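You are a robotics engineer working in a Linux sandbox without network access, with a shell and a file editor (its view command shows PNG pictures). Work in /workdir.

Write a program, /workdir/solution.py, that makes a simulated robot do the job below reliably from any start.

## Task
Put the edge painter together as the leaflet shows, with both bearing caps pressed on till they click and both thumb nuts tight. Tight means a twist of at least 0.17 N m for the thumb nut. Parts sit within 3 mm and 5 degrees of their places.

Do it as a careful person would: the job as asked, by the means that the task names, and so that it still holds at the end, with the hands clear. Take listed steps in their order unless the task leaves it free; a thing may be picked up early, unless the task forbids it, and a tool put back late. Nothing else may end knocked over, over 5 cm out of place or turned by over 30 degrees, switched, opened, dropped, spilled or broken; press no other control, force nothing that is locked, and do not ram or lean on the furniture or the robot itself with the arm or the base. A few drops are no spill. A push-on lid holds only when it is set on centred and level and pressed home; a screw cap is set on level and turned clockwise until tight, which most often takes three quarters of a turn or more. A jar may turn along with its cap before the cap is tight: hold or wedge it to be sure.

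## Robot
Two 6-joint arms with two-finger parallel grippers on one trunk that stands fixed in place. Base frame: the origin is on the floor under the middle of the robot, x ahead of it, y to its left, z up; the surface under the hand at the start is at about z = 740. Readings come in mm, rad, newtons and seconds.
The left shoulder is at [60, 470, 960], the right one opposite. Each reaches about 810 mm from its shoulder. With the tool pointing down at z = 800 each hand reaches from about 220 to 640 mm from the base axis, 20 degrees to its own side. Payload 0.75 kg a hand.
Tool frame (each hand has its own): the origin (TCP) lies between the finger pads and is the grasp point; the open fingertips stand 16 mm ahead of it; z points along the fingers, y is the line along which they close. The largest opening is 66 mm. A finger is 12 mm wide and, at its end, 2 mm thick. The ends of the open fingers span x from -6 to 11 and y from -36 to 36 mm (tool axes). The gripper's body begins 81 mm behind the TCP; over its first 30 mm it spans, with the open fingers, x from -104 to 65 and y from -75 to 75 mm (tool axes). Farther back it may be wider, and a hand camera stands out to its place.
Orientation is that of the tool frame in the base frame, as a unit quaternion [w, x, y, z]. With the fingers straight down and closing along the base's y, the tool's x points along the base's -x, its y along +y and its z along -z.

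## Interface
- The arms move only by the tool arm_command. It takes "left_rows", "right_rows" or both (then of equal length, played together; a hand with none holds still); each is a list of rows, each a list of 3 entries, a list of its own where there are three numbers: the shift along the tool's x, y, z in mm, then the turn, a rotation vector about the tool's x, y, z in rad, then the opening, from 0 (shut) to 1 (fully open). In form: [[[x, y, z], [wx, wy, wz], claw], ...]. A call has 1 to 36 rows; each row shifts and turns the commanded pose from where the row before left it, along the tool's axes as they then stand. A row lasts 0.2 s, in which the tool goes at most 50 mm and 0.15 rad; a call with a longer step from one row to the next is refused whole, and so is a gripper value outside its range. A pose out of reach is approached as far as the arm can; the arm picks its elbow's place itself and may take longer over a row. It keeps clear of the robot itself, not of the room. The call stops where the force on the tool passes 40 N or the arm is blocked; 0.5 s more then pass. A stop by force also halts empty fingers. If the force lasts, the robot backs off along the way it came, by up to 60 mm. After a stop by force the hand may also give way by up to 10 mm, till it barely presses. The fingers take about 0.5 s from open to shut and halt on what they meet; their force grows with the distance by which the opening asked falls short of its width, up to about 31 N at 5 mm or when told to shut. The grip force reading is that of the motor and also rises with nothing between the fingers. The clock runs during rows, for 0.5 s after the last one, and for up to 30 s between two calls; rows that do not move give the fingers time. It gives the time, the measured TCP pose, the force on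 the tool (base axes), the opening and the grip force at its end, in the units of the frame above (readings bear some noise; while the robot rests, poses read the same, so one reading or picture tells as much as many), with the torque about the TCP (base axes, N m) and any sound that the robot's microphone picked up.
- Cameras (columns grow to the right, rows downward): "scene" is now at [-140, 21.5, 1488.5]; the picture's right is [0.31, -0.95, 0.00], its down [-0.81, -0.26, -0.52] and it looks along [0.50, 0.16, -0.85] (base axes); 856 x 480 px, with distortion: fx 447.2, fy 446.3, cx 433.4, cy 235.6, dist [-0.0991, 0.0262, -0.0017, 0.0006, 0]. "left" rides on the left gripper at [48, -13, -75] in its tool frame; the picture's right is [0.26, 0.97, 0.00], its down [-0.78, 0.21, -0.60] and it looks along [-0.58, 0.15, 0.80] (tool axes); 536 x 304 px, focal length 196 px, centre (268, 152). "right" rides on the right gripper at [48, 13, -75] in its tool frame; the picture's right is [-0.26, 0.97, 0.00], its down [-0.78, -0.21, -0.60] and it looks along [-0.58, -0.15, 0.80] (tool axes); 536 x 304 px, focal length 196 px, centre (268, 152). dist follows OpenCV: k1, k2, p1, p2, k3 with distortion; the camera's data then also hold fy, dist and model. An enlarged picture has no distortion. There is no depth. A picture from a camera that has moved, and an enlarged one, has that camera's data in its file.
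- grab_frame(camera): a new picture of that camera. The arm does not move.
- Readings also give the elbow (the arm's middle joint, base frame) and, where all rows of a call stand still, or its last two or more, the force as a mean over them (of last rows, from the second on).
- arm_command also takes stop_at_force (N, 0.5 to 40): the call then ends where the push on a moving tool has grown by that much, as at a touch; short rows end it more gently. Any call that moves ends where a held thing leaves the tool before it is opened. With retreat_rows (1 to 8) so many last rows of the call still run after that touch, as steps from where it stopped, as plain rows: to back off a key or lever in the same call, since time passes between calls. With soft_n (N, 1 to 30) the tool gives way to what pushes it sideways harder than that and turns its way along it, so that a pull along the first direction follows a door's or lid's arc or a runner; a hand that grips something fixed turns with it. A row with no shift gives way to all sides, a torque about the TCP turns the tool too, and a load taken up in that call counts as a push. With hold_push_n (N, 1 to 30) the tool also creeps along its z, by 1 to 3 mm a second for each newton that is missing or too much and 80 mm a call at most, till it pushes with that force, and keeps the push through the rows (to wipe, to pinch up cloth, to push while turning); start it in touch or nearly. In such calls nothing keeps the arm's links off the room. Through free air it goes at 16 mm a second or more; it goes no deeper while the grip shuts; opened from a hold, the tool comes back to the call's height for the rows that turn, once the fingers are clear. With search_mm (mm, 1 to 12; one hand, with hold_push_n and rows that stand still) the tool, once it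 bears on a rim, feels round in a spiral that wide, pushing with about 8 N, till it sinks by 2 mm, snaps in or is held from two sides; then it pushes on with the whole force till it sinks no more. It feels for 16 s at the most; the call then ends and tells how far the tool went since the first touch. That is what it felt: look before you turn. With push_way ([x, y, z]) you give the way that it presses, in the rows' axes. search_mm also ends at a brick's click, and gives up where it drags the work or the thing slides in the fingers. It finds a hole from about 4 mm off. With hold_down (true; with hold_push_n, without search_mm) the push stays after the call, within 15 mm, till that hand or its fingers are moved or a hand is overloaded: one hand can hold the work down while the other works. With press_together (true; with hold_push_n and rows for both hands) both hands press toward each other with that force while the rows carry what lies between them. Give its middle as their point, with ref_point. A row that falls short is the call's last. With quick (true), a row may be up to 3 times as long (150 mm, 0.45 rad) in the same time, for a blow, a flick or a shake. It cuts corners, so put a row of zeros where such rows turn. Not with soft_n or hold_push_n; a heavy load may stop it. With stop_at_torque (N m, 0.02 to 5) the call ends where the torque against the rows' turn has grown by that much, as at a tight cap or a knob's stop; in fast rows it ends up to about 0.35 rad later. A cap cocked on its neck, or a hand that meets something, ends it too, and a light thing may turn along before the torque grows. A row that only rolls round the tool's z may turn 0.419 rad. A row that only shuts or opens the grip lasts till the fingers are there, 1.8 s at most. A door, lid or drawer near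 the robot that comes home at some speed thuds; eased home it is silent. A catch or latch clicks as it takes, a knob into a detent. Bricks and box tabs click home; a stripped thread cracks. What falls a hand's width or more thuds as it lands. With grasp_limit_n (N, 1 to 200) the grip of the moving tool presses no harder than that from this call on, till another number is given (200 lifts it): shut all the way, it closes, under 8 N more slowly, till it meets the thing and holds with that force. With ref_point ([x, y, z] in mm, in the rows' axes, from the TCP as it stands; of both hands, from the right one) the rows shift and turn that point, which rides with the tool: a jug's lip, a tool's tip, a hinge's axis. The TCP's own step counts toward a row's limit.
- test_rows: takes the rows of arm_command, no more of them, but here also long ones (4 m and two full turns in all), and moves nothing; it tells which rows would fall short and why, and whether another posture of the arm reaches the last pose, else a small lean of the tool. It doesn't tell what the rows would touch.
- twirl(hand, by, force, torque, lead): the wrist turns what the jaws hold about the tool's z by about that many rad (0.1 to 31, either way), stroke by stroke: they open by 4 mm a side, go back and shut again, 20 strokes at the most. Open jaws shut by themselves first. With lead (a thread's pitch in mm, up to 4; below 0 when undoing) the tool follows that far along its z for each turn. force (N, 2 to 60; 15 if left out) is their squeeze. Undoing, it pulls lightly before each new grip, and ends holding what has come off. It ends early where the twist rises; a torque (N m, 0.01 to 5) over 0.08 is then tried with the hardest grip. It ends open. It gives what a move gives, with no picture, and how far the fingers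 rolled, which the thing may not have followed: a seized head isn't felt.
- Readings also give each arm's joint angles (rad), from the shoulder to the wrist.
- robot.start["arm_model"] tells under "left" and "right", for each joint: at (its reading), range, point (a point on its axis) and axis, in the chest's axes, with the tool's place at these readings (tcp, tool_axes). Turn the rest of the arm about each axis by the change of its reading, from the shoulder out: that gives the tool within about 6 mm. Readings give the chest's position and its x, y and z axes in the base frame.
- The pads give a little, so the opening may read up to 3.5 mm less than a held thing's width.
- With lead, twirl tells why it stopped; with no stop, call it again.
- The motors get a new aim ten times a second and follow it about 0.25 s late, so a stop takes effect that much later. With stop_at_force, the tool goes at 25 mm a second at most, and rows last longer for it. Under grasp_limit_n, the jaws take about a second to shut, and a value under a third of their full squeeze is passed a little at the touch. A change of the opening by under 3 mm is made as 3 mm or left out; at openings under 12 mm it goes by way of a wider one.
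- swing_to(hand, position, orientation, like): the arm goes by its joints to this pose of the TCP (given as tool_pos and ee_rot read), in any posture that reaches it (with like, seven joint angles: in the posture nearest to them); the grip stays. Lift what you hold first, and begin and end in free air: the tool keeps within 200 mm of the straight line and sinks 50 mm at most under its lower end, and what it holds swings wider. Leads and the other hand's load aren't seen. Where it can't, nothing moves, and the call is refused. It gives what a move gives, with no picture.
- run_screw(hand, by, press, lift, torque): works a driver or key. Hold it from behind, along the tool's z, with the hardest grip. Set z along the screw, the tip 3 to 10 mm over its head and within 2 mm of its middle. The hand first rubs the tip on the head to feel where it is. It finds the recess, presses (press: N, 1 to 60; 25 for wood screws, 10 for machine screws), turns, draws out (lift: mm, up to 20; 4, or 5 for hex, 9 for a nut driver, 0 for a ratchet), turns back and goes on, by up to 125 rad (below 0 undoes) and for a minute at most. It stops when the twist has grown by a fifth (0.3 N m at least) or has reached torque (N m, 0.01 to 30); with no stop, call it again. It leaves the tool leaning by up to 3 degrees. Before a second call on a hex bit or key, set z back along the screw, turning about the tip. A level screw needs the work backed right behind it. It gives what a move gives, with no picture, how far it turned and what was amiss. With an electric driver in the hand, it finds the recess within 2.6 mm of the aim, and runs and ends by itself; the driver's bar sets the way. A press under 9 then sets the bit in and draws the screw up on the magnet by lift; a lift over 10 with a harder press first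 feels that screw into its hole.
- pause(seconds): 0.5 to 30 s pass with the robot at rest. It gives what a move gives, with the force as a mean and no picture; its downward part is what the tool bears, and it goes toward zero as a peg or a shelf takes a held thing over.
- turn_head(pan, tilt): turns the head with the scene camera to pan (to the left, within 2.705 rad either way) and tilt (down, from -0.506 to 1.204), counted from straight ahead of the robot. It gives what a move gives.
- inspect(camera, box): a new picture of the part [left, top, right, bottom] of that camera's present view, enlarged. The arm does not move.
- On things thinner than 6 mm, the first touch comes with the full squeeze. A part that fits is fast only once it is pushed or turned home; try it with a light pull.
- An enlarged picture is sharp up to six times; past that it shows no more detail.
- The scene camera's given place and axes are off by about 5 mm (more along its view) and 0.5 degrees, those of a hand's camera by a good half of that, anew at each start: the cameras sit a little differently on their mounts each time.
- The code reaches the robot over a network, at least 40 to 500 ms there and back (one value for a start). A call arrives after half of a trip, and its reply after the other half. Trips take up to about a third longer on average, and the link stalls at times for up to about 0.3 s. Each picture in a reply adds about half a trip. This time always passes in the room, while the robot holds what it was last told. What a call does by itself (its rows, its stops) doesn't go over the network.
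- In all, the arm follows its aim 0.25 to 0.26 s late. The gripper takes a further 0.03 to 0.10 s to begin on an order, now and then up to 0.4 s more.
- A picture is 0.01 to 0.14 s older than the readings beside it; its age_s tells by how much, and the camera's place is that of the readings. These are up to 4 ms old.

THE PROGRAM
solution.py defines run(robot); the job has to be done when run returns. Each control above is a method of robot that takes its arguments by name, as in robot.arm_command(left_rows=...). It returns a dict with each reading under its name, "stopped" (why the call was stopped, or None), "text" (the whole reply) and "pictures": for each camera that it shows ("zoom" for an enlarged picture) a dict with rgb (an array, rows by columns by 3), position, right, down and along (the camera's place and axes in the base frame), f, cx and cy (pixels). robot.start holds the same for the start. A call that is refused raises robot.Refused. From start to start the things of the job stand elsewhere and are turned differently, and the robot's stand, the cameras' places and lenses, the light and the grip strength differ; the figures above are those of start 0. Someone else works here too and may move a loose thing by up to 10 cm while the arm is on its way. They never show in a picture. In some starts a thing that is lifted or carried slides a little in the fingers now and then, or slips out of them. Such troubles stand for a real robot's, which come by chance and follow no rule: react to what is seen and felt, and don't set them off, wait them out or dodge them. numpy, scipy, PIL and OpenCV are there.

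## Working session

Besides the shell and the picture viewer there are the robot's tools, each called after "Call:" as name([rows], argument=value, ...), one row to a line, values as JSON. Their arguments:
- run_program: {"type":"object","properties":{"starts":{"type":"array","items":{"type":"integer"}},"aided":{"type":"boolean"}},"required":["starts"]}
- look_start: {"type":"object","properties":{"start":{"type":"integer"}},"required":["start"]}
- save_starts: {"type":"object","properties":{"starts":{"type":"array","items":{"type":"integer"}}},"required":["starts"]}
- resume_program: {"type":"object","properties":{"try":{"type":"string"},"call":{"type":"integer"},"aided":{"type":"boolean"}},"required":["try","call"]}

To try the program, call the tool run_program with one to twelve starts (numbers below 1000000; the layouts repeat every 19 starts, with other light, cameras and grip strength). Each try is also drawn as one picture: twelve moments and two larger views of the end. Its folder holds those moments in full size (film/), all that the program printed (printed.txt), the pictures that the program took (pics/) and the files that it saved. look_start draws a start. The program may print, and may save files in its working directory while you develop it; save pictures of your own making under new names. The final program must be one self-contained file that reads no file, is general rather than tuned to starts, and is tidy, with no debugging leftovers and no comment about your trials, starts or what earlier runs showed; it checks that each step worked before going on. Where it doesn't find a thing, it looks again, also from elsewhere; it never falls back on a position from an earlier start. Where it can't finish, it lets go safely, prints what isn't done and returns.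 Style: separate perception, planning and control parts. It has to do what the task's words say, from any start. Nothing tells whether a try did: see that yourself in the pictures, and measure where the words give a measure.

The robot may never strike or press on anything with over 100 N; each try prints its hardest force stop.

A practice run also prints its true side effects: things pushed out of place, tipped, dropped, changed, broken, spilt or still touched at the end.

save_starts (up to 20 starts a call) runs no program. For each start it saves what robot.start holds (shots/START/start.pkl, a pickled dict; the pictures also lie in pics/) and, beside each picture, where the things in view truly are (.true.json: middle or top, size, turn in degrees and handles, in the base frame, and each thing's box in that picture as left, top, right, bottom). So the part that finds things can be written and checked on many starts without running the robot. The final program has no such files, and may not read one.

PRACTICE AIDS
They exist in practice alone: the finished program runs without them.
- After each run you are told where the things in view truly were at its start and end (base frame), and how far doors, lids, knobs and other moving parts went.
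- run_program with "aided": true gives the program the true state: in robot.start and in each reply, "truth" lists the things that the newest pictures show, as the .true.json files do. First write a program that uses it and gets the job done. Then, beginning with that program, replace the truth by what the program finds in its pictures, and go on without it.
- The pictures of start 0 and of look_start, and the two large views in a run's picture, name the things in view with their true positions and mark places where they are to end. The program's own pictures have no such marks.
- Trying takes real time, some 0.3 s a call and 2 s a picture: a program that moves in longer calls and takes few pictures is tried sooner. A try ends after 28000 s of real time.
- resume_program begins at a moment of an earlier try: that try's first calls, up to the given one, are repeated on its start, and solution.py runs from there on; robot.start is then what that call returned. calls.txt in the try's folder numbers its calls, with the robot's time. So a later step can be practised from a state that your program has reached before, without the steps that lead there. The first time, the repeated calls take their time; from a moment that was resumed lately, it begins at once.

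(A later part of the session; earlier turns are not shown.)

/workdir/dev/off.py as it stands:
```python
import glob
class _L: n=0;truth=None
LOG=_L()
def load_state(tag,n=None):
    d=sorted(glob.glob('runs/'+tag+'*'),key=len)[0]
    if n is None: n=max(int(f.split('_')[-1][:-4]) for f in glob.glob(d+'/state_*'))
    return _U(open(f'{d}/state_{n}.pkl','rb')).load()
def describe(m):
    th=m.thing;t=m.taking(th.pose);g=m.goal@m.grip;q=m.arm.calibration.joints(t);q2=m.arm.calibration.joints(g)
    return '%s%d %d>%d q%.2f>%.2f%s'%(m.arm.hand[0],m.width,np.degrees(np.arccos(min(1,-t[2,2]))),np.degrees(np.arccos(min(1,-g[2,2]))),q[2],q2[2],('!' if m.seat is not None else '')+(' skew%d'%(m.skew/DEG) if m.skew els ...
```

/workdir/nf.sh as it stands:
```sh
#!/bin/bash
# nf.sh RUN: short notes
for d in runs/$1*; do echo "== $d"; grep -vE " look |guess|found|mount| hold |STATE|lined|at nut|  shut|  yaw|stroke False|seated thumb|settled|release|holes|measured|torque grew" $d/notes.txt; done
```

```bash
cd /workdir; wc -l src/*; cat src/j_plan*
```

```text
    98 src/a_geom.py
    63 src/b_kin.py
   148 src/c_shape.py
   240 src/d_parts.py
   233 src/e_fit.py
    85 src/f_world.py
    67 src/g_calib.py
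   128 src/g_find.py
   236 src/h_sight.py
   259 src/j_plan.py
   260 src/k_arm.py
   293 src/l_skills.py
   121 src/m_job.py
  2231 total


# ======================================================================== planning

class Move:
    """One transfer of a thing: which arm takes it with which of its grips, and its goal, a pose on the table or a seat.

    A thing that is hard to reach is taken askew, so that the closing fingers turn it a little on the table.
    """

    def __init__(self, thing, arm, grip, goal, seat=None, skew=0.0):
        self.thing, self.arm, self.goal, self.seat, self.skew = thing, arm, goal, seat, skew
        self.grip, self.width = thing.kind.grips[grip], thing.kind.widths[grip]
        self.wide = min(self.width + 12 + 25 * abs(skew), Gripper.WIDEST)
        self.parting = min(self.width + 5, Gripper.WIDEST)

    def taking(self, place):
        """The pose of the tool that takes the thing from a place."""
        return skewed(place, self.skew) @ self.grip


def skewed(place, angle):
    return nudged(place, np.r_[np.zeros(5), angle])


def strain(q):
    """How badly postures suit fine work: a stretched elbow, a straight wrist, joints near their ends."""
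    return (((1.2 - q[..., 2]) / 0.3).clip(0) ** 2 + ((0.7 - q[..., 4]) / 0.3).clip(0) ** 2 + ((q[..., 4] - 1.9) / 0.2).clip(0) ** 2
            + ((np.abs(q[..., 3]) - 0.7) / 0.5).clip(0) ** 2 + ((np.abs(q[..., 5]) - 2.5) / 0.4).clip(0) ** 2)


def frame_gap(places, points):
    """How far the nearest of the points keeps from the frame's foot at each of its poses."""
    local = apply(np.linalg.inv(places), points)[..., :2]
    return np.linalg.norm((np.abs(local) - FRAME_FOOT).clip(0), axis=-1).min(-1)


def upright(arm, point, roll):
    """The pose of the tool at a point, pointing straight down, in which its last joint reads roll."""
    tool = pose(point, OVERTURNED[:3, :3])
    return tool @ turn(EZ, arm.linkage.side * (np.nan_to_num(arm.calibration.joints(tool)[5]) - roll))


class Planner:
    """Chooses arms, grips, resting places and views."""
    TRANSFER, STEEPEST, SKEWS = 6.0, 53 * DEG, np.array([-16, -8, 8, 16, 0]) * DEG
    PROBES = np.vstack([corners((-104, -75, -120), (65, 75, -81)), corners((-24, -50, -53), (25, 50, -37))])

    def __init__(self, world, arms):
        self.world, self.arms = world, arms
        self.random = np.random.default_rng(0)

    def _costs(self, kind, places):
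        """The cost of holding a thing at each place with each arm and grip; infinite where that can't be."""
        tools = np.asarray(places)[:, None] @ kind.grips
        lean = np.arccos((-tools[..., 2, 2]).clip(-1, 1))
        possible = (lean < self.STEEPEST) & (np.abs(tools[..., 2, 1]) < 0.2)
        possible[possible] = self.world.room(apply(tools[possible], self.PROBES)).min(1) > 4
        costs = np.full((len(places), len(self.arms), len(kind.grips)), np.inf)
        for k, arm in enumerate(self.arms):
            q = arm.calibration.rough_joints(tools[possible])
            raised = arm.calibration.rough_joints(shift(z=50) @ tools[possible])
            good = arm.linkage.allows(q, 0.025) & arm.linkage.allows(raised)
            costs[:, k][possible] = np.where(good, strain(q) + (lean[possible] / (22 * DEG)) ** 2, np.inf)
        return costs + kind.dislikes

    def _has_room(self, move, place, taking, standing):
        """Whether the open hand can come to the thing at a place to take it, or else leave it there."""
        hand = Gripper.shape(move.wide if taking else move.parting)
        least = 2.0 if move.seat is None else 2.5 if move.thing.kind is DECK else 0.5
        for back in (0, 20, 45):
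            tool = (move.taking(place) if taking else place @ move.grip) @ shift(z=-back)
            if (self.world.room(apply(tool, hand.skin)).min() < 0.8 or self.world.clearance(hand, tool, standing) < least
                    or hand.clearance(move.thing.kind.shape, inv(tool) @ place) < 0.5 + abs(move.skew) * 3):
                return False
        return True

    def _widened(self, move, standing):
        """The move, with fingers that part as far at its goal as there is room for."""
        for extra in (14, 11, 8, 5):
            move.parting = min(move.width + extra, Gripper.WIDEST)
            if self._has_room(move, move.goal, False, standing):
                break
        return move

    def _stages(self, thing, path):
        """Poses on the own mat in which the thing may be put down, off the path that the frame is to take."""
        spots = apply(self.world.mat, grid((-175, -210), (125, 210), 20).reshape(-1, 3))
        spots = spots[spots[:, 0] > 240 + thing.kind.radius / 2]
        outlines = np.vstack([apply(other.pose, shape.skin[::3])[:, :2] for other, shape in self.world.standing(thing)])
        gaps = np.linalg.norm(spots[:, None, :2] - outlines, axis=2).min(1)
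        gaps = np.minimum(gaps, [frame_gap(path, spot[None]).min() - 10 for spot in spots]) - thing.kind.radius
        spots = spots[gaps > np.clip(np.sort(gaps)[-25], 8, 35)]
        return [pose(spot, rot(EZ * yaw)) @ rest for spot in self.random.permutation(spots)[:40] for rest in thing.kind.stages
                for yaw in np.arange(8) * np.pi / 4]

    def _cheapest_chain(self, costs, goals, direct):
        """The holds, each (place, arm, grip), that lead from one of the last places, by way of the middle ones, to one of
        the first few, the goals. Unless direct, only the way to the best of the middle ones."""
        first = len(costs) - len(self.SKEWS)
        worth = np.r_[np.zeros(goals), np.full(len(costs) - goals, np.inf)]
        for _ in range(3):
            worth[goals:first] = (costs[goals:first] + (costs + worth[:, None, None]).min(0)).min((1, 2)) + self.TRANSFER
        if not direct:
            worth[:goals], worth[goals:first] = np.inf, np.minimum(worth[goals:first], 100)
        onward, places, chain = costs + worth[:, None, None], np.arange(first, len(costs)), []
        while places[0] >= goals and len(chain) < (8 if direct else 2):
            total = costs[places] + onward.min(0)
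            if np.isinf(total.min()):
                return None
            k, arm, grip = np.unravel_index(total.argmin(), total.shape)
            chain += [(places[k], arm, grip), (onward[:, arm, grip].argmin(), arm, grip)]
            places = [chain[-1][0]]
        return chain

    def next_move(self, thing, direct=True, path=None):
        """The first transfer of the cheapest chain that brings a thing to its seat. Unless direct, it ends on the table.

        The hand keeps as far from the leaflets as it can.
        """
        for line in World.LEAFLET_LINES:
            self.world.leaflet_line = line
            move = self._first_move(thing, direct, path)
            if move:
                return move
        self.world.leaflet_line = World.LEAFLET_LINES[0]
        raise Trouble("there is no way to move the " + thing.kind.name)

    def _first_move(self, thing, direct, path):
        kind, standing = thing.kind, self.world.standing(thing)
        path = self.world.frame.pose[None] if path is None else path
        seats = self.world.open_seats(kind)
        places = [*(path[-1] @ seats), *self._stages(thing, path)]
        first, checked = len(places), set()
        skews = np.r_[np.zeros(first), self.SKEWS]
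        costs = self._costs(kind, places + [skewed(thing.pose, skew) for skew in self.SKEWS])
        places += [thing.pose] * len(self.SKEWS)
        costs[:len(seats)] = 3 * costs[:len(seats)] + kind.misfits
        costs[len(seats):first] += 10 * (kind is ROLLER)
        costs[first:-1] += np.inf if kind.axle is not None else 5 + 20 * np.abs(skews[first:-1, None, None])
        costs[first:] += self.random.uniform(0, 2 * thing.failures + 1e-3, costs[first:].shape)
        for k, arm in enumerate(self.arms):
            if arm.load is thing:
                misses = np.abs(arm.hold @ kind.grips - np.eye(4))[:, :3] @ (30, 30, 30, 1)
                grip = (misses.sum(1) + np.abs(kind.widths - arm.load_width)).argmin()
                costs[first:] = np.inf
                costs[-1, k, grip] = 0
                checked.add((len(places) - 1, grip, True))
        for _ in range(600):
            chain = self._cheapest_chain(costs, len(seats), direct)
            if chain is None:
                return None
            moves = [Move(thing, self.arms[arm], grip, places[at], seats[at] if at < len(seats) else None, skews[at]) for at, arm, grip in chain]
            for (at, _, grip), move, taking in zip(chain, moves, itertools.cycle((True, False))):
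                if (at, grip, taking) not in checked and not self._has_room(move, move.goal, taking, standing):
                    costs[at, :, grip] = np.inf
                    break
                checked.add((at, grip, taking))
            else:
                moves[0].goal, moves[0].seat = moves[1].goal, moves[1].seat
                return self._widened(moves[0], standing)

    def _building_prices(self, sites):
        """How hard it is to put the remaining parts on the frame at each site."""
        prices = np.zeros(len(sites))
        for thing in self.world.things:
            if thing.kind in SEATS and not thing.done:
                seats, options = apply(sites, np.array(SEATS[thing.kind])[:, :3, 3]), []
                for arm in self.arms:
                    q = arm.calibration.rough_joints(poses(seats + 10 * EZ, np.broadcast_to(OVERTURNED[:3, :3], seats.shape + (3,))))
                    stretch = ((np.linalg.norm((seats - arm.linkage.shoulder)[..., :2], axis=-1) - 535) / 25).clip(0) ** 2
                    if thing.kind in (NUT, CAP):
                        stretch = np.where(q[..., 2] > 0.7, 2 * stretch, np.inf)
                    far = thing.loose and norm((thing.pose[:3, 3] - arm.linkage.shoulder)[:2]) > 620
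                    options.append(stretch + far * (25 if thing.kind is ROLLER else self.TRANSFER / 2))
                prices += np.min(options, 0).mean(1)
        return prices

    def drag(self):
        """The move that drags the frame to the best site to build on, its path, and the things that must first be taken
        out of its way. There is no move if it may stay."""
        world, frame = self.world, self.world.frame
        steps = np.array(list(itertools.product(range(-195, 196, 15), range(-195, 196, 15), range(-60, 61, 12))))
        parts = steps[:, None] * np.linspace(0, 1, 13)[:, None]
        turns = Rotation.from_rotvec(parts.reshape(-1, 3)[:, 2:] * DEG * EZ).as_matrix().reshape(parts.shape + (3,))
        paths, moving = poses(frame.pose[:3, 3] + parts * (1, 1, 0), turns @ frame.pose[:3, :3]), steps.any(1)
        feet = apply(paths[:, -1], corners((-80, -42, 0), (80, 42, 0)))
        inside = (np.abs(apply(inv(world.mat), feet)[..., :2] - (-17, 0)) < (168, 255)).all((1, 2)) & (feet[..., 0].min(1) > 230)
        prices = self._building_prices(paths[:, -1]) + moving * (8 + np.hypot(steps[:, 0], steps[:, 1]) / 30 + np.abs(steps[:, 2]) / 15)
        kept = np.isfinite(prices) & (inside | ~moving)
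        paths, prices, moving, blocks = paths[kept], prices[kept], moving[kept], {}
        for thing, shape in world.standing(frame):
            outline = apply(thing.pose, shape.skin)
            outline = outline[ConvexHull(outline[:, :2]).vertices]
            gaps = frame_gap(paths, np.linspace(outline, np.roll(outline, 1, 0), 3).reshape(-1, 3))
            blocks[thing] = moving & (gaps.min(1) < np.minimum(14, gaps[:, 0] - 0.5))
            removal = np.inf if thing.kind in (CRADLE, ROLLER) else self.TRANSFER + 2 * thing.failures
            prices += np.where(blocks[thing], removal, np.minimum(((35 - gaps[:, -1]) / 12).clip(0) ** 2, 5))
        for site in np.argsort(prices)[:300]:
            if np.isinf(prices[site]):
                break
            if not moving[site]:
                return None, None, []
            in_way = [thing for thing, blocked in blocks.items() if blocked[site]]
            standing = [pair for pair in world.standing(frame) if pair[0] not in in_way]
            costs = self._costs(FRAME, paths[site, ::6]).max(0)
            for arm, grip in zip(*np.unravel_index(np.argsort(costs, None)[:min(np.isfinite(costs).sum(), 4)], costs.shape)):
                move = Move(frame, self.arms[arm], grip, paths[site, -1])
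                if all(self._has_room(move, place, True, standing) for place in paths[site, ::6]):
                    return self._widened(move, standing), paths[site], in_way
        raise Trouble("the frame can't be brought within reach")

    def presser(self, seat):
        """The arm that can best press on a cap at this seat, and the tool's pose on the frame with its fingertips on the cap."""
        outward, options = np.sign(seat[1, 3]) * EY, []
        for arm, way in itertools.product(self.arms, (-outward, outward)):
            axes = np.column_stack([way, np.cross(-EZ, way), -EZ])
            grip = pose(seat[:3, 3] + 6 * EZ + 0.7 * outward - axes @ Gripper.TIP, axes)
            q = arm.calibration.joints(self.world.frame.pose @ grip)
            if arm.linkage.allows(q):
                options.append((strain(q) + (way @ outward > 0) * (0.3 + 9 * self.world.deck.done) + 0.2 * arm.parked, arm, grip))
        if not options:
            raise Trouble("no hand can press on the bearing cap")
        return min(options, key=lambda option: option[0])[1:]

    def turner(self, point):
        """The arm that can best turn a nut at this point."""
        strains = [strain(arm.calibration.joints(upright(arm, point, 0.0))) for arm in self.arms]
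        return self.arms[np.nan_to_num(strains, nan=np.inf).argmin()]

    def _views(self, arm, targets, distance, lean):
        """Poses above all things in which the arm's camera looks at the targets from this far, and their strains."""
        count = len(targets)
        axes = (Rotation.from_rotvec(self.random.normal(0, lean * DEG, (count, 3)) * (1, 1, 0))
                * Rotation.from_rotvec(self.random.uniform(-np.pi, np.pi, (count, 1)) * EZ)).as_matrix() @ OVERTURNED[:3, :3]
        tools = poses(targets - (axes @ apply(arm.mount, np.reshape(distance, (-1, 1)) * EZ)[..., None])[..., 0], axes)
        q, skin = arm.calibration.rough_joints(tools), apply(tools, Gripper.shape(Gripper.WIDEST).skin[::3])
        good = arm.linkage.allows(q, 0.15) & (skin[..., 2].min(1) > World.ABOVE_ALL - 8) & (self.world.room(skin).min(1) > 30)
        return tools[good], strain(q[good])

    def calibration_view(self, arm, first):
        """A good view of the mat in which the arm's calibration is least sure of itself. The first is high and upright."""
        targets = apply(self.world.mat, self.random.uniform((-110, -180, 0), (50, 180, 0), (1500, 3)))
        tools, strains = self._views(arm, targets, *((355, 4) if first else (255, 18)))
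        steep = (tools @ arm.mount)[:, 2, 2] < -0.7
        tools = tools[np.argsort(np.maximum(strains, 1) + 9 * ~steep, kind="stable")[:25]]
        return max(tools, key=lambda tool: np.trace(arm.calibration.camera(arm.calibration.rough_joints(tool), arm.mount)[1][:3, :3]))

    def view(self, thing, point, distance, facing=EZ):
        """The arm and pose for a clear look at a point of a thing from about the side to which it is facing, and its cost."""
        options = []
        for arm in (arm for arm in self.arms if arm.load is None):
            tools, strains = self._views(arm, np.tile(point, (600, 1)), distance * self.random.uniform(1, 1.2, (600, 1)), 16)
            eyes = (tools @ arm.mount)[:, :3, 3]
            costs = strains + 20 * (0.75 - unit(eyes - point) @ facing).clip(0) + 3 * (eyes[:, 2] - point[2] < 0.6 * distance) + 0.5 * arm.parked
            for other, shape in self.world.standing(thing):
                costs += 6 * shape.hides(apply(inv(other.pose), eyes), apply(inv(other.pose), point))
            options += [(arm, tool, cost) for tool, cost in zip(tools, costs)]
        return min(options, key=lambda option: option[2], default=(None, None, np.inf))
```

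```bash
cd /workdir; cat src/m_job*; cat src/d_parts*
```

```text
# ======================================================================== the job

class Job:
    """The leaflet's steps in their order. After any trouble the arms back out, and the step begins anew with a look round."""
    HEAD_POSES = ((0.0, 0.85), (0.15, 0.95), (-0.15, 0.75))
    PATIENCE = 8

    def __init__(self, robot):
        self.robot, self.world = robot, World()
        self.skills = Skills(robot, self.world)
        self.sight, self.planner = self.skills.sight, self.skills.planner
        world = self.world
        self.parts = [world.trough, world.wiper, world.roller, *world.caps, world.deck, *world.nuts]
        self.head_poses = itertools.cycle(self.HEAD_POSES)

    def _persist(self, step, thing):
        """Repeats a step till it has worked."""
        while thing.failures < self.PATIENCE:
            try:
                return step(thing)
            except Trouble as trouble:
                thing.failures += 1
                print("Trouble:", trouble)
                note("TROUBLE", trouble)
                self.skills.withdraw()
        raise Trouble("too much went wrong with the " + thing.kind.name)

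    def _look_round(self, needed):
        """Brings the world up to date, and makes sure that the needed things are found."""
        self.skills.park()
        if self.world.mat is None:
            pan, tilt = next(self.head_poses)
            self.robot.turn_head(pan=pan, tilt=tilt)
        self.sight.survey()
        for arm in self.skills.arms:
            if not arm.calibrated:
                self.skills.calibrate(arm)
        if any(thing in needed for thing in self.world.lost()):
            self.skills.sweep()
        for thing in self.world.lost():
            if thing in needed:
                raise Trouble("the %s is nowhere to be seen" % thing.kind.name)

    def _bring_frame(self):
        """Clears the frame's way and drags it to where the arms can build on it."""
        for _ in range(8):
            move, path, in_way = self.planner.drag()
            if move is None:
                return
            if not in_way:
                self.skills.drag(move)
            elif in_way[0].examined:
                self.skills.transfer(self.planner.next_move(in_way[0], False, path))
            else:
                self.skills.examine(in_way[0])

    def _free_hands(self, direct=False):
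        """Puts down what a hand still holds; if direct, on its seat."""
        for arm in self.skills.arms:
            if arm.load is not None:
                if self.world.frame.pose is None:
                    self._look_round([self.world.frame])
                self.skills.transfer(self.planner.next_move(arm.load, direct))

    def _prepare(self, frame):
        self._free_hands()
        self._look_round(self.world.things if frame.failures < 2 else [frame])
        self._bring_frame()

    def _install(self, thing):
        if thing.held:
            self._free_hands(direct=thing.failures % 2 == 1)
        else:
            self._look_round([self.world.frame, thing])
        for _ in range(6):
            if thing.seat is None:
                if not thing.examined:
                    self.skills.examine(thing)
                self.skills.transfer(self.planner.next_move(thing))
        if thing.seat is None:
            raise Trouble("the %s does not get to its place" % thing.kind.name)
        self.skills.check_seat(thing)
        if thing.kind is CAP:
            self.skills.clip(thing)
            self.skills.check_seat(thing)
        if thing.kind is NUT:
            self.skills.screw(thing)
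        thing.done = True

    def unfinished(self):
        """The parts that are not done, in the leaflet's order. After a pop the caps have to be pressed again."""
        if self.world.heard("pop"):
            for cap in self.world.caps:
                cap.done, cap.failures = False, cap.failures + 1
        return [thing for thing in self.parts if not thing.done]

    def assemble(self):
        self._persist(self._prepare, self.world.frame)
        while self.unfinished():
            self._persist(self._install, self.unfinished()[0])

    def leave(self):
        """Puts down what a hand still holds, and takes the hands clear."""
        with contextlib.suppress(Trouble):
            self._free_hands()
        for arm in self.skills.arms:
            with contextlib.suppress(Trouble):
                arm.park()


def run(robot):
    job = Job(robot)
    try:
        job.assemble()
    except Trouble as trouble:
        print("Giving up:", trouble)
    job.leave()
    missing = [thing.kind.name for thing in job.unfinished()]
    print("Not done: " + ", ".join(missing) if missing else "The edge painter is put together.")


def bearing_posts(shape, half, inner, outer, foot, top, slot):
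    """Two posts across the y axis, each with a slot for the roller's axle that ends at the height slot."""
    outline = [(foot, -half), (top, -half), (top, -3.5), (slot, -3.5), (slot, 3.5), (top, 3.5), (top, half), (foot, half)]
    for near, far in ((inner, outer), (-outer, -inner)):
        shape.prism(outline, 1, near, far, 0.5)
        shape.block((-half, near, 0), (half, far, slot), 0.4)
        for side in (1, -1):
            shape.block((3.5 * side, near, 0), (half * side, far, top), 0.4)


def frame_shape():
    shape = Shape(2.0)
    shape.box((-80, -42, 0), (80, 42, 12), 1.0, (0.6, 1, 1))
    bearing_posts(shape, 15, 18.5, 28.5, 12, 45.5, 35.5)
    for k in (1, -1):
        for x in (9, -9):
            shape.cylinder((x, 23.5 * k, 45.5), (x, 23.5 * k, 52), 1.5, (0, 0.4, 0.3), 1.0)
        shape.cylinder((62 * k, 28 * k, 12), (62 * k, 28 * k, 50), 8, (0.3, 1, 1.5))
        shape.cylinder((62 * k, 28 * k, 50), (62 * k, 28 * k, 65), 2.9, (0, 1, 0.5), 1.5)
        shape.box((31 * k - 2, -15, 12), (31 * k + 2, 15, 16), 0.3, (0.3, 0.5, 1))
    return shape


def trough_shape():
    shape = Shape(1.5)
    shape.prism([(-28, -18), (28, -18), (28, 18), (-28, 18)], 2, 0, 22, 1.0, corner=3)
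    shape.prism([(-25, -15), (-25, 15), (25, 15), (25, -15)], 2, 0, 22, 0.8, (0, 0, 1), 1.5)
    for k in (1, -1):
        shape.block((25 * k, -16, 0), (28 * k, 16, 22), 0.6)
        shape.block((-26, 15 * k, 0), (26, 18 * k, 22), 0.6)
    shape.block((-26, -16, 0), (26, 16, 3), 0.6)
    return shape


def wiper_shape():
    shape = Shape(1.0)
    shape.prism([(0, -8.5), (22, -8.5), (22, 8.5), (0, 8.5), (0, 2), (9, 2), (9, -2), (0, -2)], 1, -14.5, 14.5, 0.4)
    shape.block((-8.5, -14.5, 9), (8.5, 14.5, 22), 0.35)
    for k in (1, -1):
        shape.block((2 * k, -14.5, 0), (8.5 * k, 14.5, 22), 0.35)
    return shape


def roller_shape():
    shape = Shape(1.5)
    shape.cylinder((0, -12, 0), (0, 12, 0), 16.1, rounding=1.0)
    for k in (1, -1):
        shape.cylinder((0, 12 * k, 0), (0, 17.2 * k, 0), 4, (0.5, 1, 0.5), 0.5)
        shape.cylinder((0, 17.2 * k, 0), (0, 28 * k, 0), 2.95, (0, 1, 1), 0.3)
    return shape


def cradle_shape():
    shape = Shape(1.5)
    shape.box((-25, -30, 0), (25, 30, 4.7), 0.8, (0.6, 1, 1))
    bearing_posts(shape, 12, 20, 28.2, 4.7, 27.7, 21)
    return shape


def cap_shape():
    shape = Shape(0.8)
    shape.box((-15, -5, -6), (15, 5, 6), 0.3, corner=2)
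    for x in (9, -9):
        shape.ring(np.array([x, 0, -6]), -EZ, 2.4, True, 0.4)
    return shape


def deck_shape():
    shape = Shape(2.0)
    for k in (1, -1):
        outline = k * np.array([(30, -17, 0), (76.3, -17, 0), (76.3, 40.8, 0), (48, 40.8, 0), (48, 17, 0), (30, 17, 0)])
        for a, b in zip(outline, outline[1:]):
            out = unit(np.cross(b - a, EZ))
            shape.edge(a + 3 * EZ, b + 3 * EZ, EZ, out, trim=3)
            shape.edge(a, b, -EZ, out, weight=0.3, trim=3)
        shape.edge((14.2 * k, -13, 3), (14.2 * k, 13, 3), EZ, -k * EX)
        shape.ring(np.array([62 * k, 28 * k, 3]), EZ, 3.2, True, 1.5)
        shape.block((14.2 * k, -17, 0), (76.3 * k, 17, 3))
        shape.block((48 * k, 0, 0), (76.3 * k, 40.8 * k, 3))
        shape.box((-30, 15.35 * k - 1.65, 0), (30, 15.35 * k + 1.65, 16.7), 0.4, (0.3, 1, 1))
    return shape


def nut_shape():
    shape = Shape(0.8)
    shape.cylinder((0, 0, -7), (0, 0, 7), 10.8)
    for k in (1, -1):
        shape.ring(7 * k * EZ, k * EZ, 3.3, True)
    return shape


def mat_shape(whole):
    """The cutting mat of this workplace, about its middle, and the two mats beside it.

    Either their far and side outlines, or the outlines and lines as far as nothing is likely to lie on them.
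    """
    shape = Shape(5.0)
    for low, high, first in ((-240, 240, -180), (270, 750, 310), (-780, -300, -720)):
        shape.prism([(-200, low), (200, low), (200, high), (-200, high)], 2, -1, 0, weights=(0, 0, 1))
        for x in (-188, *range(-170, 140, 50)):
            shape.edge((x, low + 14, 0), (x, high - 14, 0), EZ, EZ, kind=Shape.LINE)
        for y in (low + 12, high - 12, *range(first, high - 15, 50)):
            shape.edge((-186, y, 0), (160, y, 0), EZ, EZ, kind=Shape.LINE)
    x, y, kind = shape.samples[:, [0, 1, 14]].T
    shape.samples = shape.samples[(kind == Shape.EDGE) & (x > -150) if whole else (x < 165) & (y > -345) & (y < 420)]
    return shape


def plate_shape():
    """The plate on which the robot's arms stand, in the base frame."""
    shape = Shape(1.0)
    shape.block((-100, -700, 780), (195, 700, 800))
    return shape


class Gripper:
    """The hand, in the axes of its tool."""
    TIP, TIP_HALF_WIDTH, WIDEST = np.array([4.1, 0.0, 15.35]), 4.7, 66.0
    _shapes = {}

    @classmethod
    def shape(cls, gap):
        gap = round(gap * 5) / 5
        if gap not in cls._shapes:
            shape = cls._shapes[gap] = Shape(1.5)
            for side in (1, -1):
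                cls._add_finger(shape, side, gap)
            shape.block((-104, -75, -120), (65, 75, -81), 25)
            shape.block((30, -30, -81), (62, 30, -65), 25)
            shape.block((-50, -50, -250), (50, 50, -120))
        return cls._shapes[gap]

    @staticmethod
    def _add_finger(shape, side, gap):
        def point(x, z, thickness=0.0):
            return np.array([x, side * (gap / 2 - 0.2 + 0.098 * (15.35 - z) + thickness), z])

        front, back, heel = point(8.7, 15.35), point(-0.55, 15.35), point(-21.95, -45)
        outer, knuckle = point(8.7, 15.35, 3.5), point(19.7, -32.75, 15.7)
        for a, b, weight in ((front, back, 2), (back, heel, 1), (outer, outer + 0.6 * (knuckle - outer), 1),
                             (point(1.5, 2), point(10.3, -37.1), 0.5)):
            shape.edge(a, b, 0, 0, 0, weight, Shape.BARREL)
        shape.solid([front, back, outer, point(-0.55, 15.35, 2), point(-24.5, -53), point(-24.5, -53, 19), point(19.7, -32.75),
                     knuckle, point(17.6, -53), point(17.6, -53, 19)], -1.0)
        shape.block(point(9.6, -37, 0.5), point(25.6, -53, 20), -0.5)
        shape.block(point(-24, -50), point(20, -81, 19))


class Pinch:
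    """A way to hold a thing, from any side round the line along which the fingers close.

    The fingers aim at a point. reach tells how far past it their tips may go: toward the bottom and the other three
    sides in turn, or one figure for all sides. Only a pinch that fits can put the thing on its seat.
    """

    def __init__(self, close, width, point, reach, dislike=0.0, fits=True):
        self.close, self.width, self.point, self.reach, self.dislike = close, width, point, reach, dislike
        self.misfit = 0.0 if fits else np.inf

    def grips(self):
        """Poses of the tool in the thing's axes."""
        bottom = -EZ if abs(self.close[2]) < 0.5 else -EX
        sides = [rot(self.close * k * np.pi / 2) @ bottom for k in range(4)]
        for step, close in itertools.product(range(48), (self.close, -self.close)):
            ahead = rot(self.close * step * np.pi / 24) @ bottom
            axes = np.column_stack([np.cross(close, ahead), close, ahead])
            depth = self.reach if np.isscalar(self.reach) else min(
                (room - Gripper.TIP_HALF_WIDTH * abs(side @ axes[:, 0])) / (side @ ahead)
                for side, room in zip(sides, self.reach) if side @ ahead > 0.55)
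            yield pose(self.point + depth * ahead - axes @ Gripper.TIP, axes)


class Kind:
    """What is known of one kind of thing.

    colour: its brightness, redness and yellowness against the mat's, and their tolerances. rests: its poses on the
    table, the likeliest first; it may be put down in the first few, its stages. twins: turns after which it looks the
    same. axle: the axis about which it is round.
    """

    def __init__(self, name, shape, colour, rests, pinches=(), stages=1, twins=(np.eye(4), turn(EZ, np.pi)), axle=None):
        self.name, self.shape, self.colour, self.twins, self.axle = name, shape, np.array(colour), twins, axle
        self.rests = [shift(z=-apply(r, shape.skin)[:, 2].min()) @ r for r in rests]
        self.stages = self.rests[:stages]
        self.radius = np.linalg.norm(shape.skin[:, :2], axis=1).max()
        pairs = [(grip, pinch) for pinch in pinches for grip in pinch.grips()]
        self.grips = np.array([grip for grip, _ in pairs])
        self.widths, self.dislikes, self.misfits = (np.array([getattr(pinch, name) for _, pinch in pairs]) for name in ("width", "dislike", "misfit"))

    def box(self, place, margin):
        """The corners of a box round it at a pose."""
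        return apply(place, corners(self.shape.skin.min(0) - margin, self.shape.skin.max(0) + margin))

    def sits(self, place, seat):
        """Whether a measured pose is that of a seat, as nearly as a picture can tell."""
        miss = offset(place, seat)
        turned = norm(miss[3:]) if self.axle is None else angle_between(place[:3, :3] @ self.axle, seat[:3, :3] @ self.axle)
        return abs(miss[2]) < 2.2 and norm(miss[:2]) < 3 and turned < 5 * DEG

    def headings(self, rest):
        """The turns about the vertical in which it looks different in this rest."""
        up = rest[2, :3]
        if self.axle is not None and abs(self.axle @ up) > 0.9:
            return [0.0]
        halved = self.axle is not None or (abs(up[2]) > 0.9 and len(self.twins) > 1)
        return np.arange(0, np.pi if halved else 2 * np.pi, min(4 / self.radius, np.pi / 14))


UPRIGHT, ON_SIDE, ON_END, OVERTURNED = np.eye(4), turn(EX, np.pi / 2), turn(EY, np.pi / 2), turn(EX, np.pi)
BLUE, WHITE = ((-0.1, -0.28, -0.34), (0.6, 0.13, 0.13)), ((0.55, 0.09, 0.09), (0.35, 0.13, 0.13))
RED, BLACK = ((-0.3, 1.1, 0.2), (0.9, 0.55, 0.3)), ((-1.0, 0.12, 0.12), (0.72, 0.2, 0.22))
BRASS, WOOD = ((-0.1, 0.33, 1.1), (1.0, 0.2, 0.48)), ((-0.15, 0.37, 0.8), (0.6, 0.15, 0.33))
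IN_CRADLE, FRAME_FOOT = shift(z=24), np.array([80, 42])

FRAME = Kind("frame", frame_shape(), BLUE, [UPRIGHT], [Pinch(EY, 57, (0, 0, 30), (6, 8, 6, 8))])
TROUGH = Kind("trough", trough_shape(), WHITE, [UPRIGHT, ON_SIDE, OVERTURNED], [
    Pinch(EX, 56, (0, 0, 12), (4, 10, 6, 10)), Pinch(EY, 36, (0, 0, 11), (6, 10, 6, 10), fits=False),
    *(Pinch(EX, 56, (0, y, 15), (4, 4, 4, 4), 3.0, False) for y in (8, -8))], 2)
WIPER = Kind("wiper", wiper_shape(), RED, [UPRIGHT, ON_END, ON_SIDE, OVERTURNED], [
    Pinch(EX, 17, (0, 0, 13), (5, 9, 6, 9)), Pinch(EY, 29, (0, 0, 15), (4, 5, 4, 5), 0.2)], 3)
ROLLER = Kind("roller", roller_shape(), BRASS, [UPRIGHT], [
    Pinch(EY, 24, (0, 0, 0), -7.0), Pinch(EX, 32, (0, 0, 0), (6, 9, 6, 9), 3.0, False)], axle=EY)
CRADLE = Kind("cradle", cradle_shape(), WOOD, [UPRIGHT])
FULL_CRADLE = Kind("cradle", cradle_shape().join(ROLLER.shape, IN_CRADLE), WOOD, [UPRIGHT])
CAP = Kind("bearing cap", cap_shape(), BLACK, [ON_SIDE, UPRIGHT, OVERTURNED], [
    Pinch(EX, 30, (0, 0, 0), (3.5, 2.8, 3.5, 2.8)), Pinch(EY, 10, (0, 0, 0), (3.5, 10, 3.5, 10), 0.5, False),
    Pinch(EZ, 12, (0, 0, 0), (10, 2.8, 10, 2.8), 0.5, False)], 2)
DECK = Kind("deck", deck_shape(), WHITE, [UPRIGHT], [
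    Pinch(EY, 34, (0, 0, 9), (3, 20, 4, 20), fits=False), *(Pinch(EY, 34, (x, 0, 7.5), 0.0) for x in (24, -24))])
NUT = Kind("thumb nut", nut_shape(), BRASS, [UPRIGHT, ON_SIDE, OVERTURNED], [
    Pinch(rot(EZ * k * np.pi / 4) @ EY, 22, (0, 0, 0), (4, 7, 4, 7)) for k in range(4)], 3, (UPRIGHT, OVERTURNED), EZ)
MAT, MAT_OUTLINE, PLATE = mat_shape(False), mat_shape(True), plate_shape()

SEATS = {TROUGH: [shift(z=12)], WIPER: [shift(26.5, 0, 24), shift(-26.5, 0, 24)], ROLLER: [shift(z=38.5)],
         CAP: [shift(0, 23.5, 51.5), shift(0, -23.5, 51.5)], DECK: [shift(z=50)], NUT: [shift(62, 28, 60), shift(-62, -28, 60)]}
ENTRY = {TROUGH: 33.5, WIPER: 10.0, ROLLER: 10.0, CAP: 6.5, DECK: 15.0, NUT: 12.0}  # height over the seat at which it meets the frame
THREAD_LENGTH, THREAD_PITCH = 6.3, 1.0
REST_HEIGHT = {CAP: 1.5, NUT: THREAD_LENGTH}  # height over the seat at which it rests till it is fastened
```

```bash
cd /workdir; cat src/f_world*; ./nf.sh 037_start60 | tail -40; grep STATE runs/037_start60/notes.txt; cat o.sh; ls dev | tail -80 | tr '\n' ' '
```

```text
# ======================================================================== perception: what is where

class Trouble(Exception):
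    """A step did not work."""


class Thing:
    """One part. It is loose on the table, in a hand, seated on the frame at the pose seat, or lost and without a pose."""

    def __init__(self, kind):
        self.kind, self.pose, self.covariance, self.former = kind, None, None, None
        self.seat, self.held, self.clicked, self.done = None, False, False, False
        self.seen, self.examined = False, False
        self.empty_places, self.failures = [], 0

    def put(self, place, millimetres, degrees):
        """Notes that it stands at a pose, as surely as the figures say."""
        self.pose, self.covariance = place, spread((millimetres, millimetres, 0.1), (0.1, 0.1, degrees))

    def likeliest(self, place):
        """Of the poses that look like this one, that which is turned least from how it last stood."""
        last = next(known for known in (self.pose, self.former, place) if known is not None)
        return min((place @ twin for twin in self.kind.twins), key=lambda option: norm(offset(option, last)[3:]))

    def lose(self):
        self.former, self.pose = self.pose, None

    @property
    def loose(self):
        return self.pose is not None and self.seat is None and not self.held


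class World:
    """The workplace: the mat, the parts, and the room that they leave."""
    TABLE = 740.0
    ABOVE_ALL = TABLE + 92
    LEAFLET_LINES = (170, 182, 194, 206, 218)  # how far behind the mat's middle the leaflets may stand, the wariest guess first

    def __init__(self):
        self.mat, self.leaflet_line, self.sounds = None, self.LEAFLET_LINES[0], ""
        self.frame, self.cradle, self.roller, self.deck, self.trough, self.wiper = map(Thing, (FRAME, CRADLE, ROLLER, DECK, TROUGH, WIPER))
        self.caps, self.nuts = [Thing(CAP), Thing(CAP)], [Thing(NUT), Thing(NUT)]
        self.things = [self.frame, self.cradle, self.roller, self.deck, self.trough, self.wiper, *self.nuts, *self.caps]

    def assembly(self, without=None):
        """The frame with what is seated on it, as one shape."""
        shape = Shape(FRAME.shape.spacing).join(FRAME.shape, np.eye(4))
        for thing in self.things:
            if thing.seat is not None and thing is not without:
                shape.join(thing.kind.shape, thing.seat)
        return shape

    def open_seats(self, kind):
        """The poses on the frame that a thing of this kind may still take."""
        taken = [thing.seat[:3, 3] for thing in self.things if thing.kind is kind and thing.seat is not None]
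        spins = [np.eye(4)] if kind.axle is None else [turn(kind.axle, k * np.pi / 24) for k in range(-6, 7)]
        carrier = shift(self.trough.seat[0, 3] if kind is WIPER and self.trough.seat is not None else 0)
        return np.array([carrier @ seat @ twin @ spin for seat in SEATS[kind] if all(norm(seat[:2, 3] - other[:2]) > 5 for other in taken)
                         for twin in kind.twins if twin[2, 2] > 0 for spin in spins])

    def heard(self, sound):
        """Whether the microphone has picked up a sound since this was last asked."""
        there, self.sounds = sound in self.sounds, self.sounds.replace(sound, "")
        return there

    def lost(self):
        return [thing for thing in self.things if thing.pose is None and thing.seat is None]

    def standing(self, without=None):
        """The things that stand on the table, each with its shape."""
        return [(thing, self.assembly(without) if thing is self.frame else thing.kind.shape)
                for thing in self.things if thing.loose and thing is not without]

    def room(self, points):
        """How far each point keeps from the table, the robot's base plate, the leaflets and the neighbours' work."""
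        x, y, z = np.moveaxis(apply(inv(self.mat), points), -1, 0)
        plate = np.maximum(points[..., 0] - 195, points[..., 2] - 850)
        return np.minimum.reduce([z, plate, 0.8 * (self.leaflet_line + 0.72 * z - x), np.maximum(302 - y, z - 32),
                                  np.maximum(y + 351, z - 35), np.maximum(y + 395, z - 62)])

    def clearance(self, shape, place, standing):
        """The room that a shape at a pose has among the standing things."""
        return min([shape.clearance(other, inv(place) @ thing.pose) for thing, other in standing], default=np.inf)
61 MOVE trough left w56 lean 0>0 skew 0 [501. 236.] -> [420.  95.] seat
64 TROUBLE the trough is not where it was
71 MOVE trough left w56 lean 30>30 skew -16 [576. 264.] -> [483. 240.] 
96 put down [0.0 -0.7 -0.1 | 0.1 -0.1 9.3]
96 MOVE trough left w56 lean 0>0 skew 0 [483. 240.] -> [420.  95.] seat
121 lowered trough [-1.0 -0.2 -4.2 | 0.2 -0.3 -0.1]
124 lowered trough [0.5 -0.5 0.5 | 0.0 0.0 -0.2]
129 seated trough [0.4 -0.0 0.3 | -0.5 -0.3 -0.0] 0.82 446
133 MOVE wiper left w29 lean 7>7 skew 0 [271. -96.] -> [395.  88.] seat
163 lowered wiper [1.2 -0.6 -0.4 | -0.3 0.0 -0.3]
164 rubbed [-0.6 1.3 -6.2 | 0.4 0.5 -0.0]
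166 lowered wiper [-0.7 0.9 1.8 | 0.6 0.6 0.0]
171 seated wiper [-0.2 0.0 0.1 | 0.3 -0.4 1.8] 0.85 230
175 MOVE roller left w24 lean 0>0 skew 0 [287. 236.] -> [420.  95.] seat
196 lowered roller [-0.4 1.0 -4.8 | 0.2 -0.2 -0.2]
200 lowered roller [0.3 -0.8 1.2 | 0.2 0.0 -0.1]
205 seated roller [1.1 -0.6 1.1 | -0.1 1.9 0.0] 0.74 258
213 rest bearing cap 0.79 [0. 1. 0.]
213 MOVE bearing cap right w30 lean 0>0 skew 0 [ 343. -209.] -> [261. -99.] 
237 put down [-1.2 1.5 -0.1 | 0.0 -0.1 -0.6]
237 MOVE bearing cap right w30 lean 52>37 skew 0 [260. -97.] -> [302.   1.] 
262 put down [-0.5 -1.0 -0.1 | 0.1 0.1 -0.1]
262 MOVE bearing cap left w30 lean 0>0 skew 0 [301.   0.] -> [415. 118.] seat
288 lowered bearing cap [0.3 -0.1 -2.1 | 0.5 0.1 -0.1]
289 rubbed [-0.4 -0.6 -4.0 | 0.8 0.2 -0.2]
291 lowered bearing cap [-0.3 -0.9 -0.7 | 0.8 0.3 -0.2]
296 seated bearing cap [0.3 -0.4 -0.4 | -0.2 -0.4 0.2] 0.82 276
304 pressing 14 [0.7 -0.8 2.3 | 0.1 -0.1 -0.0] False
305 EXTRA arm_command None {'heard': 'snap'}
305 pressed True [0.7 -0.6 1.2 | 0.3 -0.2 -0.0]
309 seated bearing cap [0.1 0.7 -0.1 | 0.5 0.7 0.2] 0.83 276
317 rest bearing cap 0.81 [ 0.  1. -0.]
320 TROUBLE there is no way to move the bearing cap
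327 TROUBLE there is no way to move the bearing cap
329 TROUBLE there is no way to move the bearing cap
331 TROUBLE there is no way to move the bearing cap
333 TROUBLE there is no way to move the bearing cap
335 TROUBLE there is no way to move the bearing cap
337 TROUBLE there is no way to move the bearing cap
339 TROUBLE there is no way to move the bearing cap
57 STATE trough
67 STATE trough
110 STATE insert
129 STATE wiper
155 STATE insert
171 STATE roller
187 STATE insert
205 STATE bearing cap
278 STATE insert
309 STATE bearing cap
323 STATE bearing cap
327 STATE bearing cap
329 STATE bearing cap
331 STATE bearing cap
333 STATE bearing cap
335 STATE bearing cap
337 STATE bearing cap
#!/bin/bash
# offline with harness: o.sh dev/tX.py ; load_state(tag,n) gives the job
cat src/[a-z]_*.py dev/truth.py dev/harness.py dev/off.py "$@" > /tmp/run_$$.py; python3 /tmp/run_$$.py $ARGS
base0.py bundle.py cams5.pkl cams6.pkl cams7.pkl cams8.pkl cp.py e1.py e2.py e3.py e4.py e5.py e6.py grid.py harness.py kin0.py lf.py lg.py lj.py lq.py lr.py m1.py m2.py m3.py nut.py off.py par.pkl parts0.py pics.py rect.py stitch.py t1.py t10.py t11.py t12.py t13.py t14.py t15.py t16.py t17.py t2.py t20.py t21.py t22.py t23.py t24.py t3.py t30.py t31.py t4.py t5.py t6.py t60.py t61.py t62.py t63.py t64.py t65.py t66.py t7.py t8.py t9.py tools.py truth.py x1.py x2.py x3.py x30.py x31.py x32.py x33.py x34.py 
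```

```bash
cd /workdir; ./nf.sh 037_start62 | tail -40; grep STATE runs/037_start62/notes.txt; ls runs/037_start62 | head -80 | tr '\n' ' '; cat dev/t63.py
```

```text
== runs/037_start62
5 mat [401.98  25.09] 0.66
56 MOVE frame left w57 lean 15>15 skew 0 [428.  16.] -> [323.   1.] 
73 dragged [20.5 9.0 -0.2 | 0.1 0.1 0.4]
77 MOVE trough left w56 lean 0>0 skew 0 [321. 195.] -> [343.  10.] seat
80 TROUBLE the trough is not where it was
87 MOVE trough left w56 lean 7>7 skew 0 [342. 272.] -> [343.  10.] seat
112 lowered trough [0.5 0.0 1.0 | 0.4 0.1 -0.3]
113 rubbed [-0.9 -0.8 -7.2 | 0.6 0.5 0.1]
116 lowered trough [-0.6 -0.8 0.7 | -0.1 -0.2 -0.1]
121 seated trough [0.2 0.2 0.6 | -0.0 -0.0 -0.3] 0.80 418
125 MOVE wiper left w17 lean 7>7 skew 0 [547. 160.] -> [370.  15.] seat
149 lowered wiper [1.6 -0.8 -0.8 | 0.1 0.1 -0.1]
150 rubbed [-0.6 1.3 -6.5 | 0.9 0.6 0.0]
152 lowered wiper [-0.8 1.2 -0.4 | 1.0 0.7 0.1]
157 seated wiper [-0.6 1.0 -0.7 | 0.4 -0.2 -0.6] 0.83 196
161 MOVE roller left w24 lean 0>0 skew 0 [451. 193.] -> [343.  10.] seat
186 lowered roller [-0.3 0.9 -4.5 | 0.1 -0.3 -0.1]
190 lowered roller [-0.1 -0.5 1.7 | -0.1 -0.2 -0.1]
195 seated roller [0.4 -0.8 0.3 | 0.0 2.5 1.1] 0.74 246
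202 rest bearing cap 0.82 [-0.  1. -0.]
202 TROUBLE there is no way to move the bearing cap
209 TROUBLE there is no way to move the bearing cap
211 TROUBLE there is no way to move the bearing cap
213 TROUBLE there is no way to move the bearing cap
215 TROUBLE there is no way to move the bearing cap
217 TROUBLE there is no way to move the bearing cap
219 TROUBLE there is no way to move the bearing cap
221 TROUBLE there is no way to move the bearing cap
73 STATE trough
83 STATE trough
102 STATE insert
121 STATE wiper
138 STATE insert
157 STATE roller
175 STATE insert
195 STATE bearing cap
205 STATE bearing cap
209 STATE bearing cap
211 STATE bearing cap
213 STATE bearing cap
215 STATE bearing cap
217 STATE bearing cap
219 STATE bearing cap
L014.jpg L024.jpg L027.jpg L030.jpg L041.jpg L050.jpg L053.jpg L056.jpg L061.jpg L064.jpg L073.jpg L080.jpg L090.jpg L093.jpg L101.jpg L105.jpg L108.jpg L121.jpg L128.jpg L131.jpg L136.jpg L142.jpg L145.jpg L157.jpg L164.jpg L167.jpg L173.jpg L179.jpg L182.jpg L195.jpg L202.jpg calls.txt film film.png log.pkl looks.pkl notes.txt pics printed.txt solution.py state_102.pkl state_121.pkl state_138.pkl state_157.pkl state_175.pkl state_195.pkl state_205.pkl state_209.pkl state_211.pkl state_213.pkl state_215.pkl state_217.pkl state_219.pkl state_73.pkl state_83.pkl job=load_state('035_start50');rng=np.random.default_rng(int(sys.argv[1]));bad={};tot={}
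for i in range(19):
    for idx in (3,4,5,6,7,8,9):
        for rep in range(3):
            w=truth_world(i);job.planner.world=w
            th=w.things[idx];p0=th.pose
            if th.kind is ROLLER: continue
            for _ in range(50):
                a=rng.uniform(0,2*np.pi);p=shift(*(rng.uniform(70,100)*np.array([np.cos(a),np.sin(a)])))@p0
                pts=apply(p,th.kind.shape.skin)
                loc=apply(inv(w.mat),pts)
                if w.clearance(th.kind.shape,p,w.standing(th))>8 and loc[:,0].max()<200 and loc[:,0].min()>-215 and loc[:,1].max()<300 and loc[:,1].min()>-350: break
            else: continue
            th.pose=p;k=th.kind.name;tot[k]=tot.get(k,0)+1
            try: job.planner.next_move(th,False)
            except Trouble: bad.setdefault(k,[]).append((i,*p[:2,3].round().astype(int).tolist(),int(loc[:,0].max())))
for k in tot: print(k,tot[k],bad.get(k))
```

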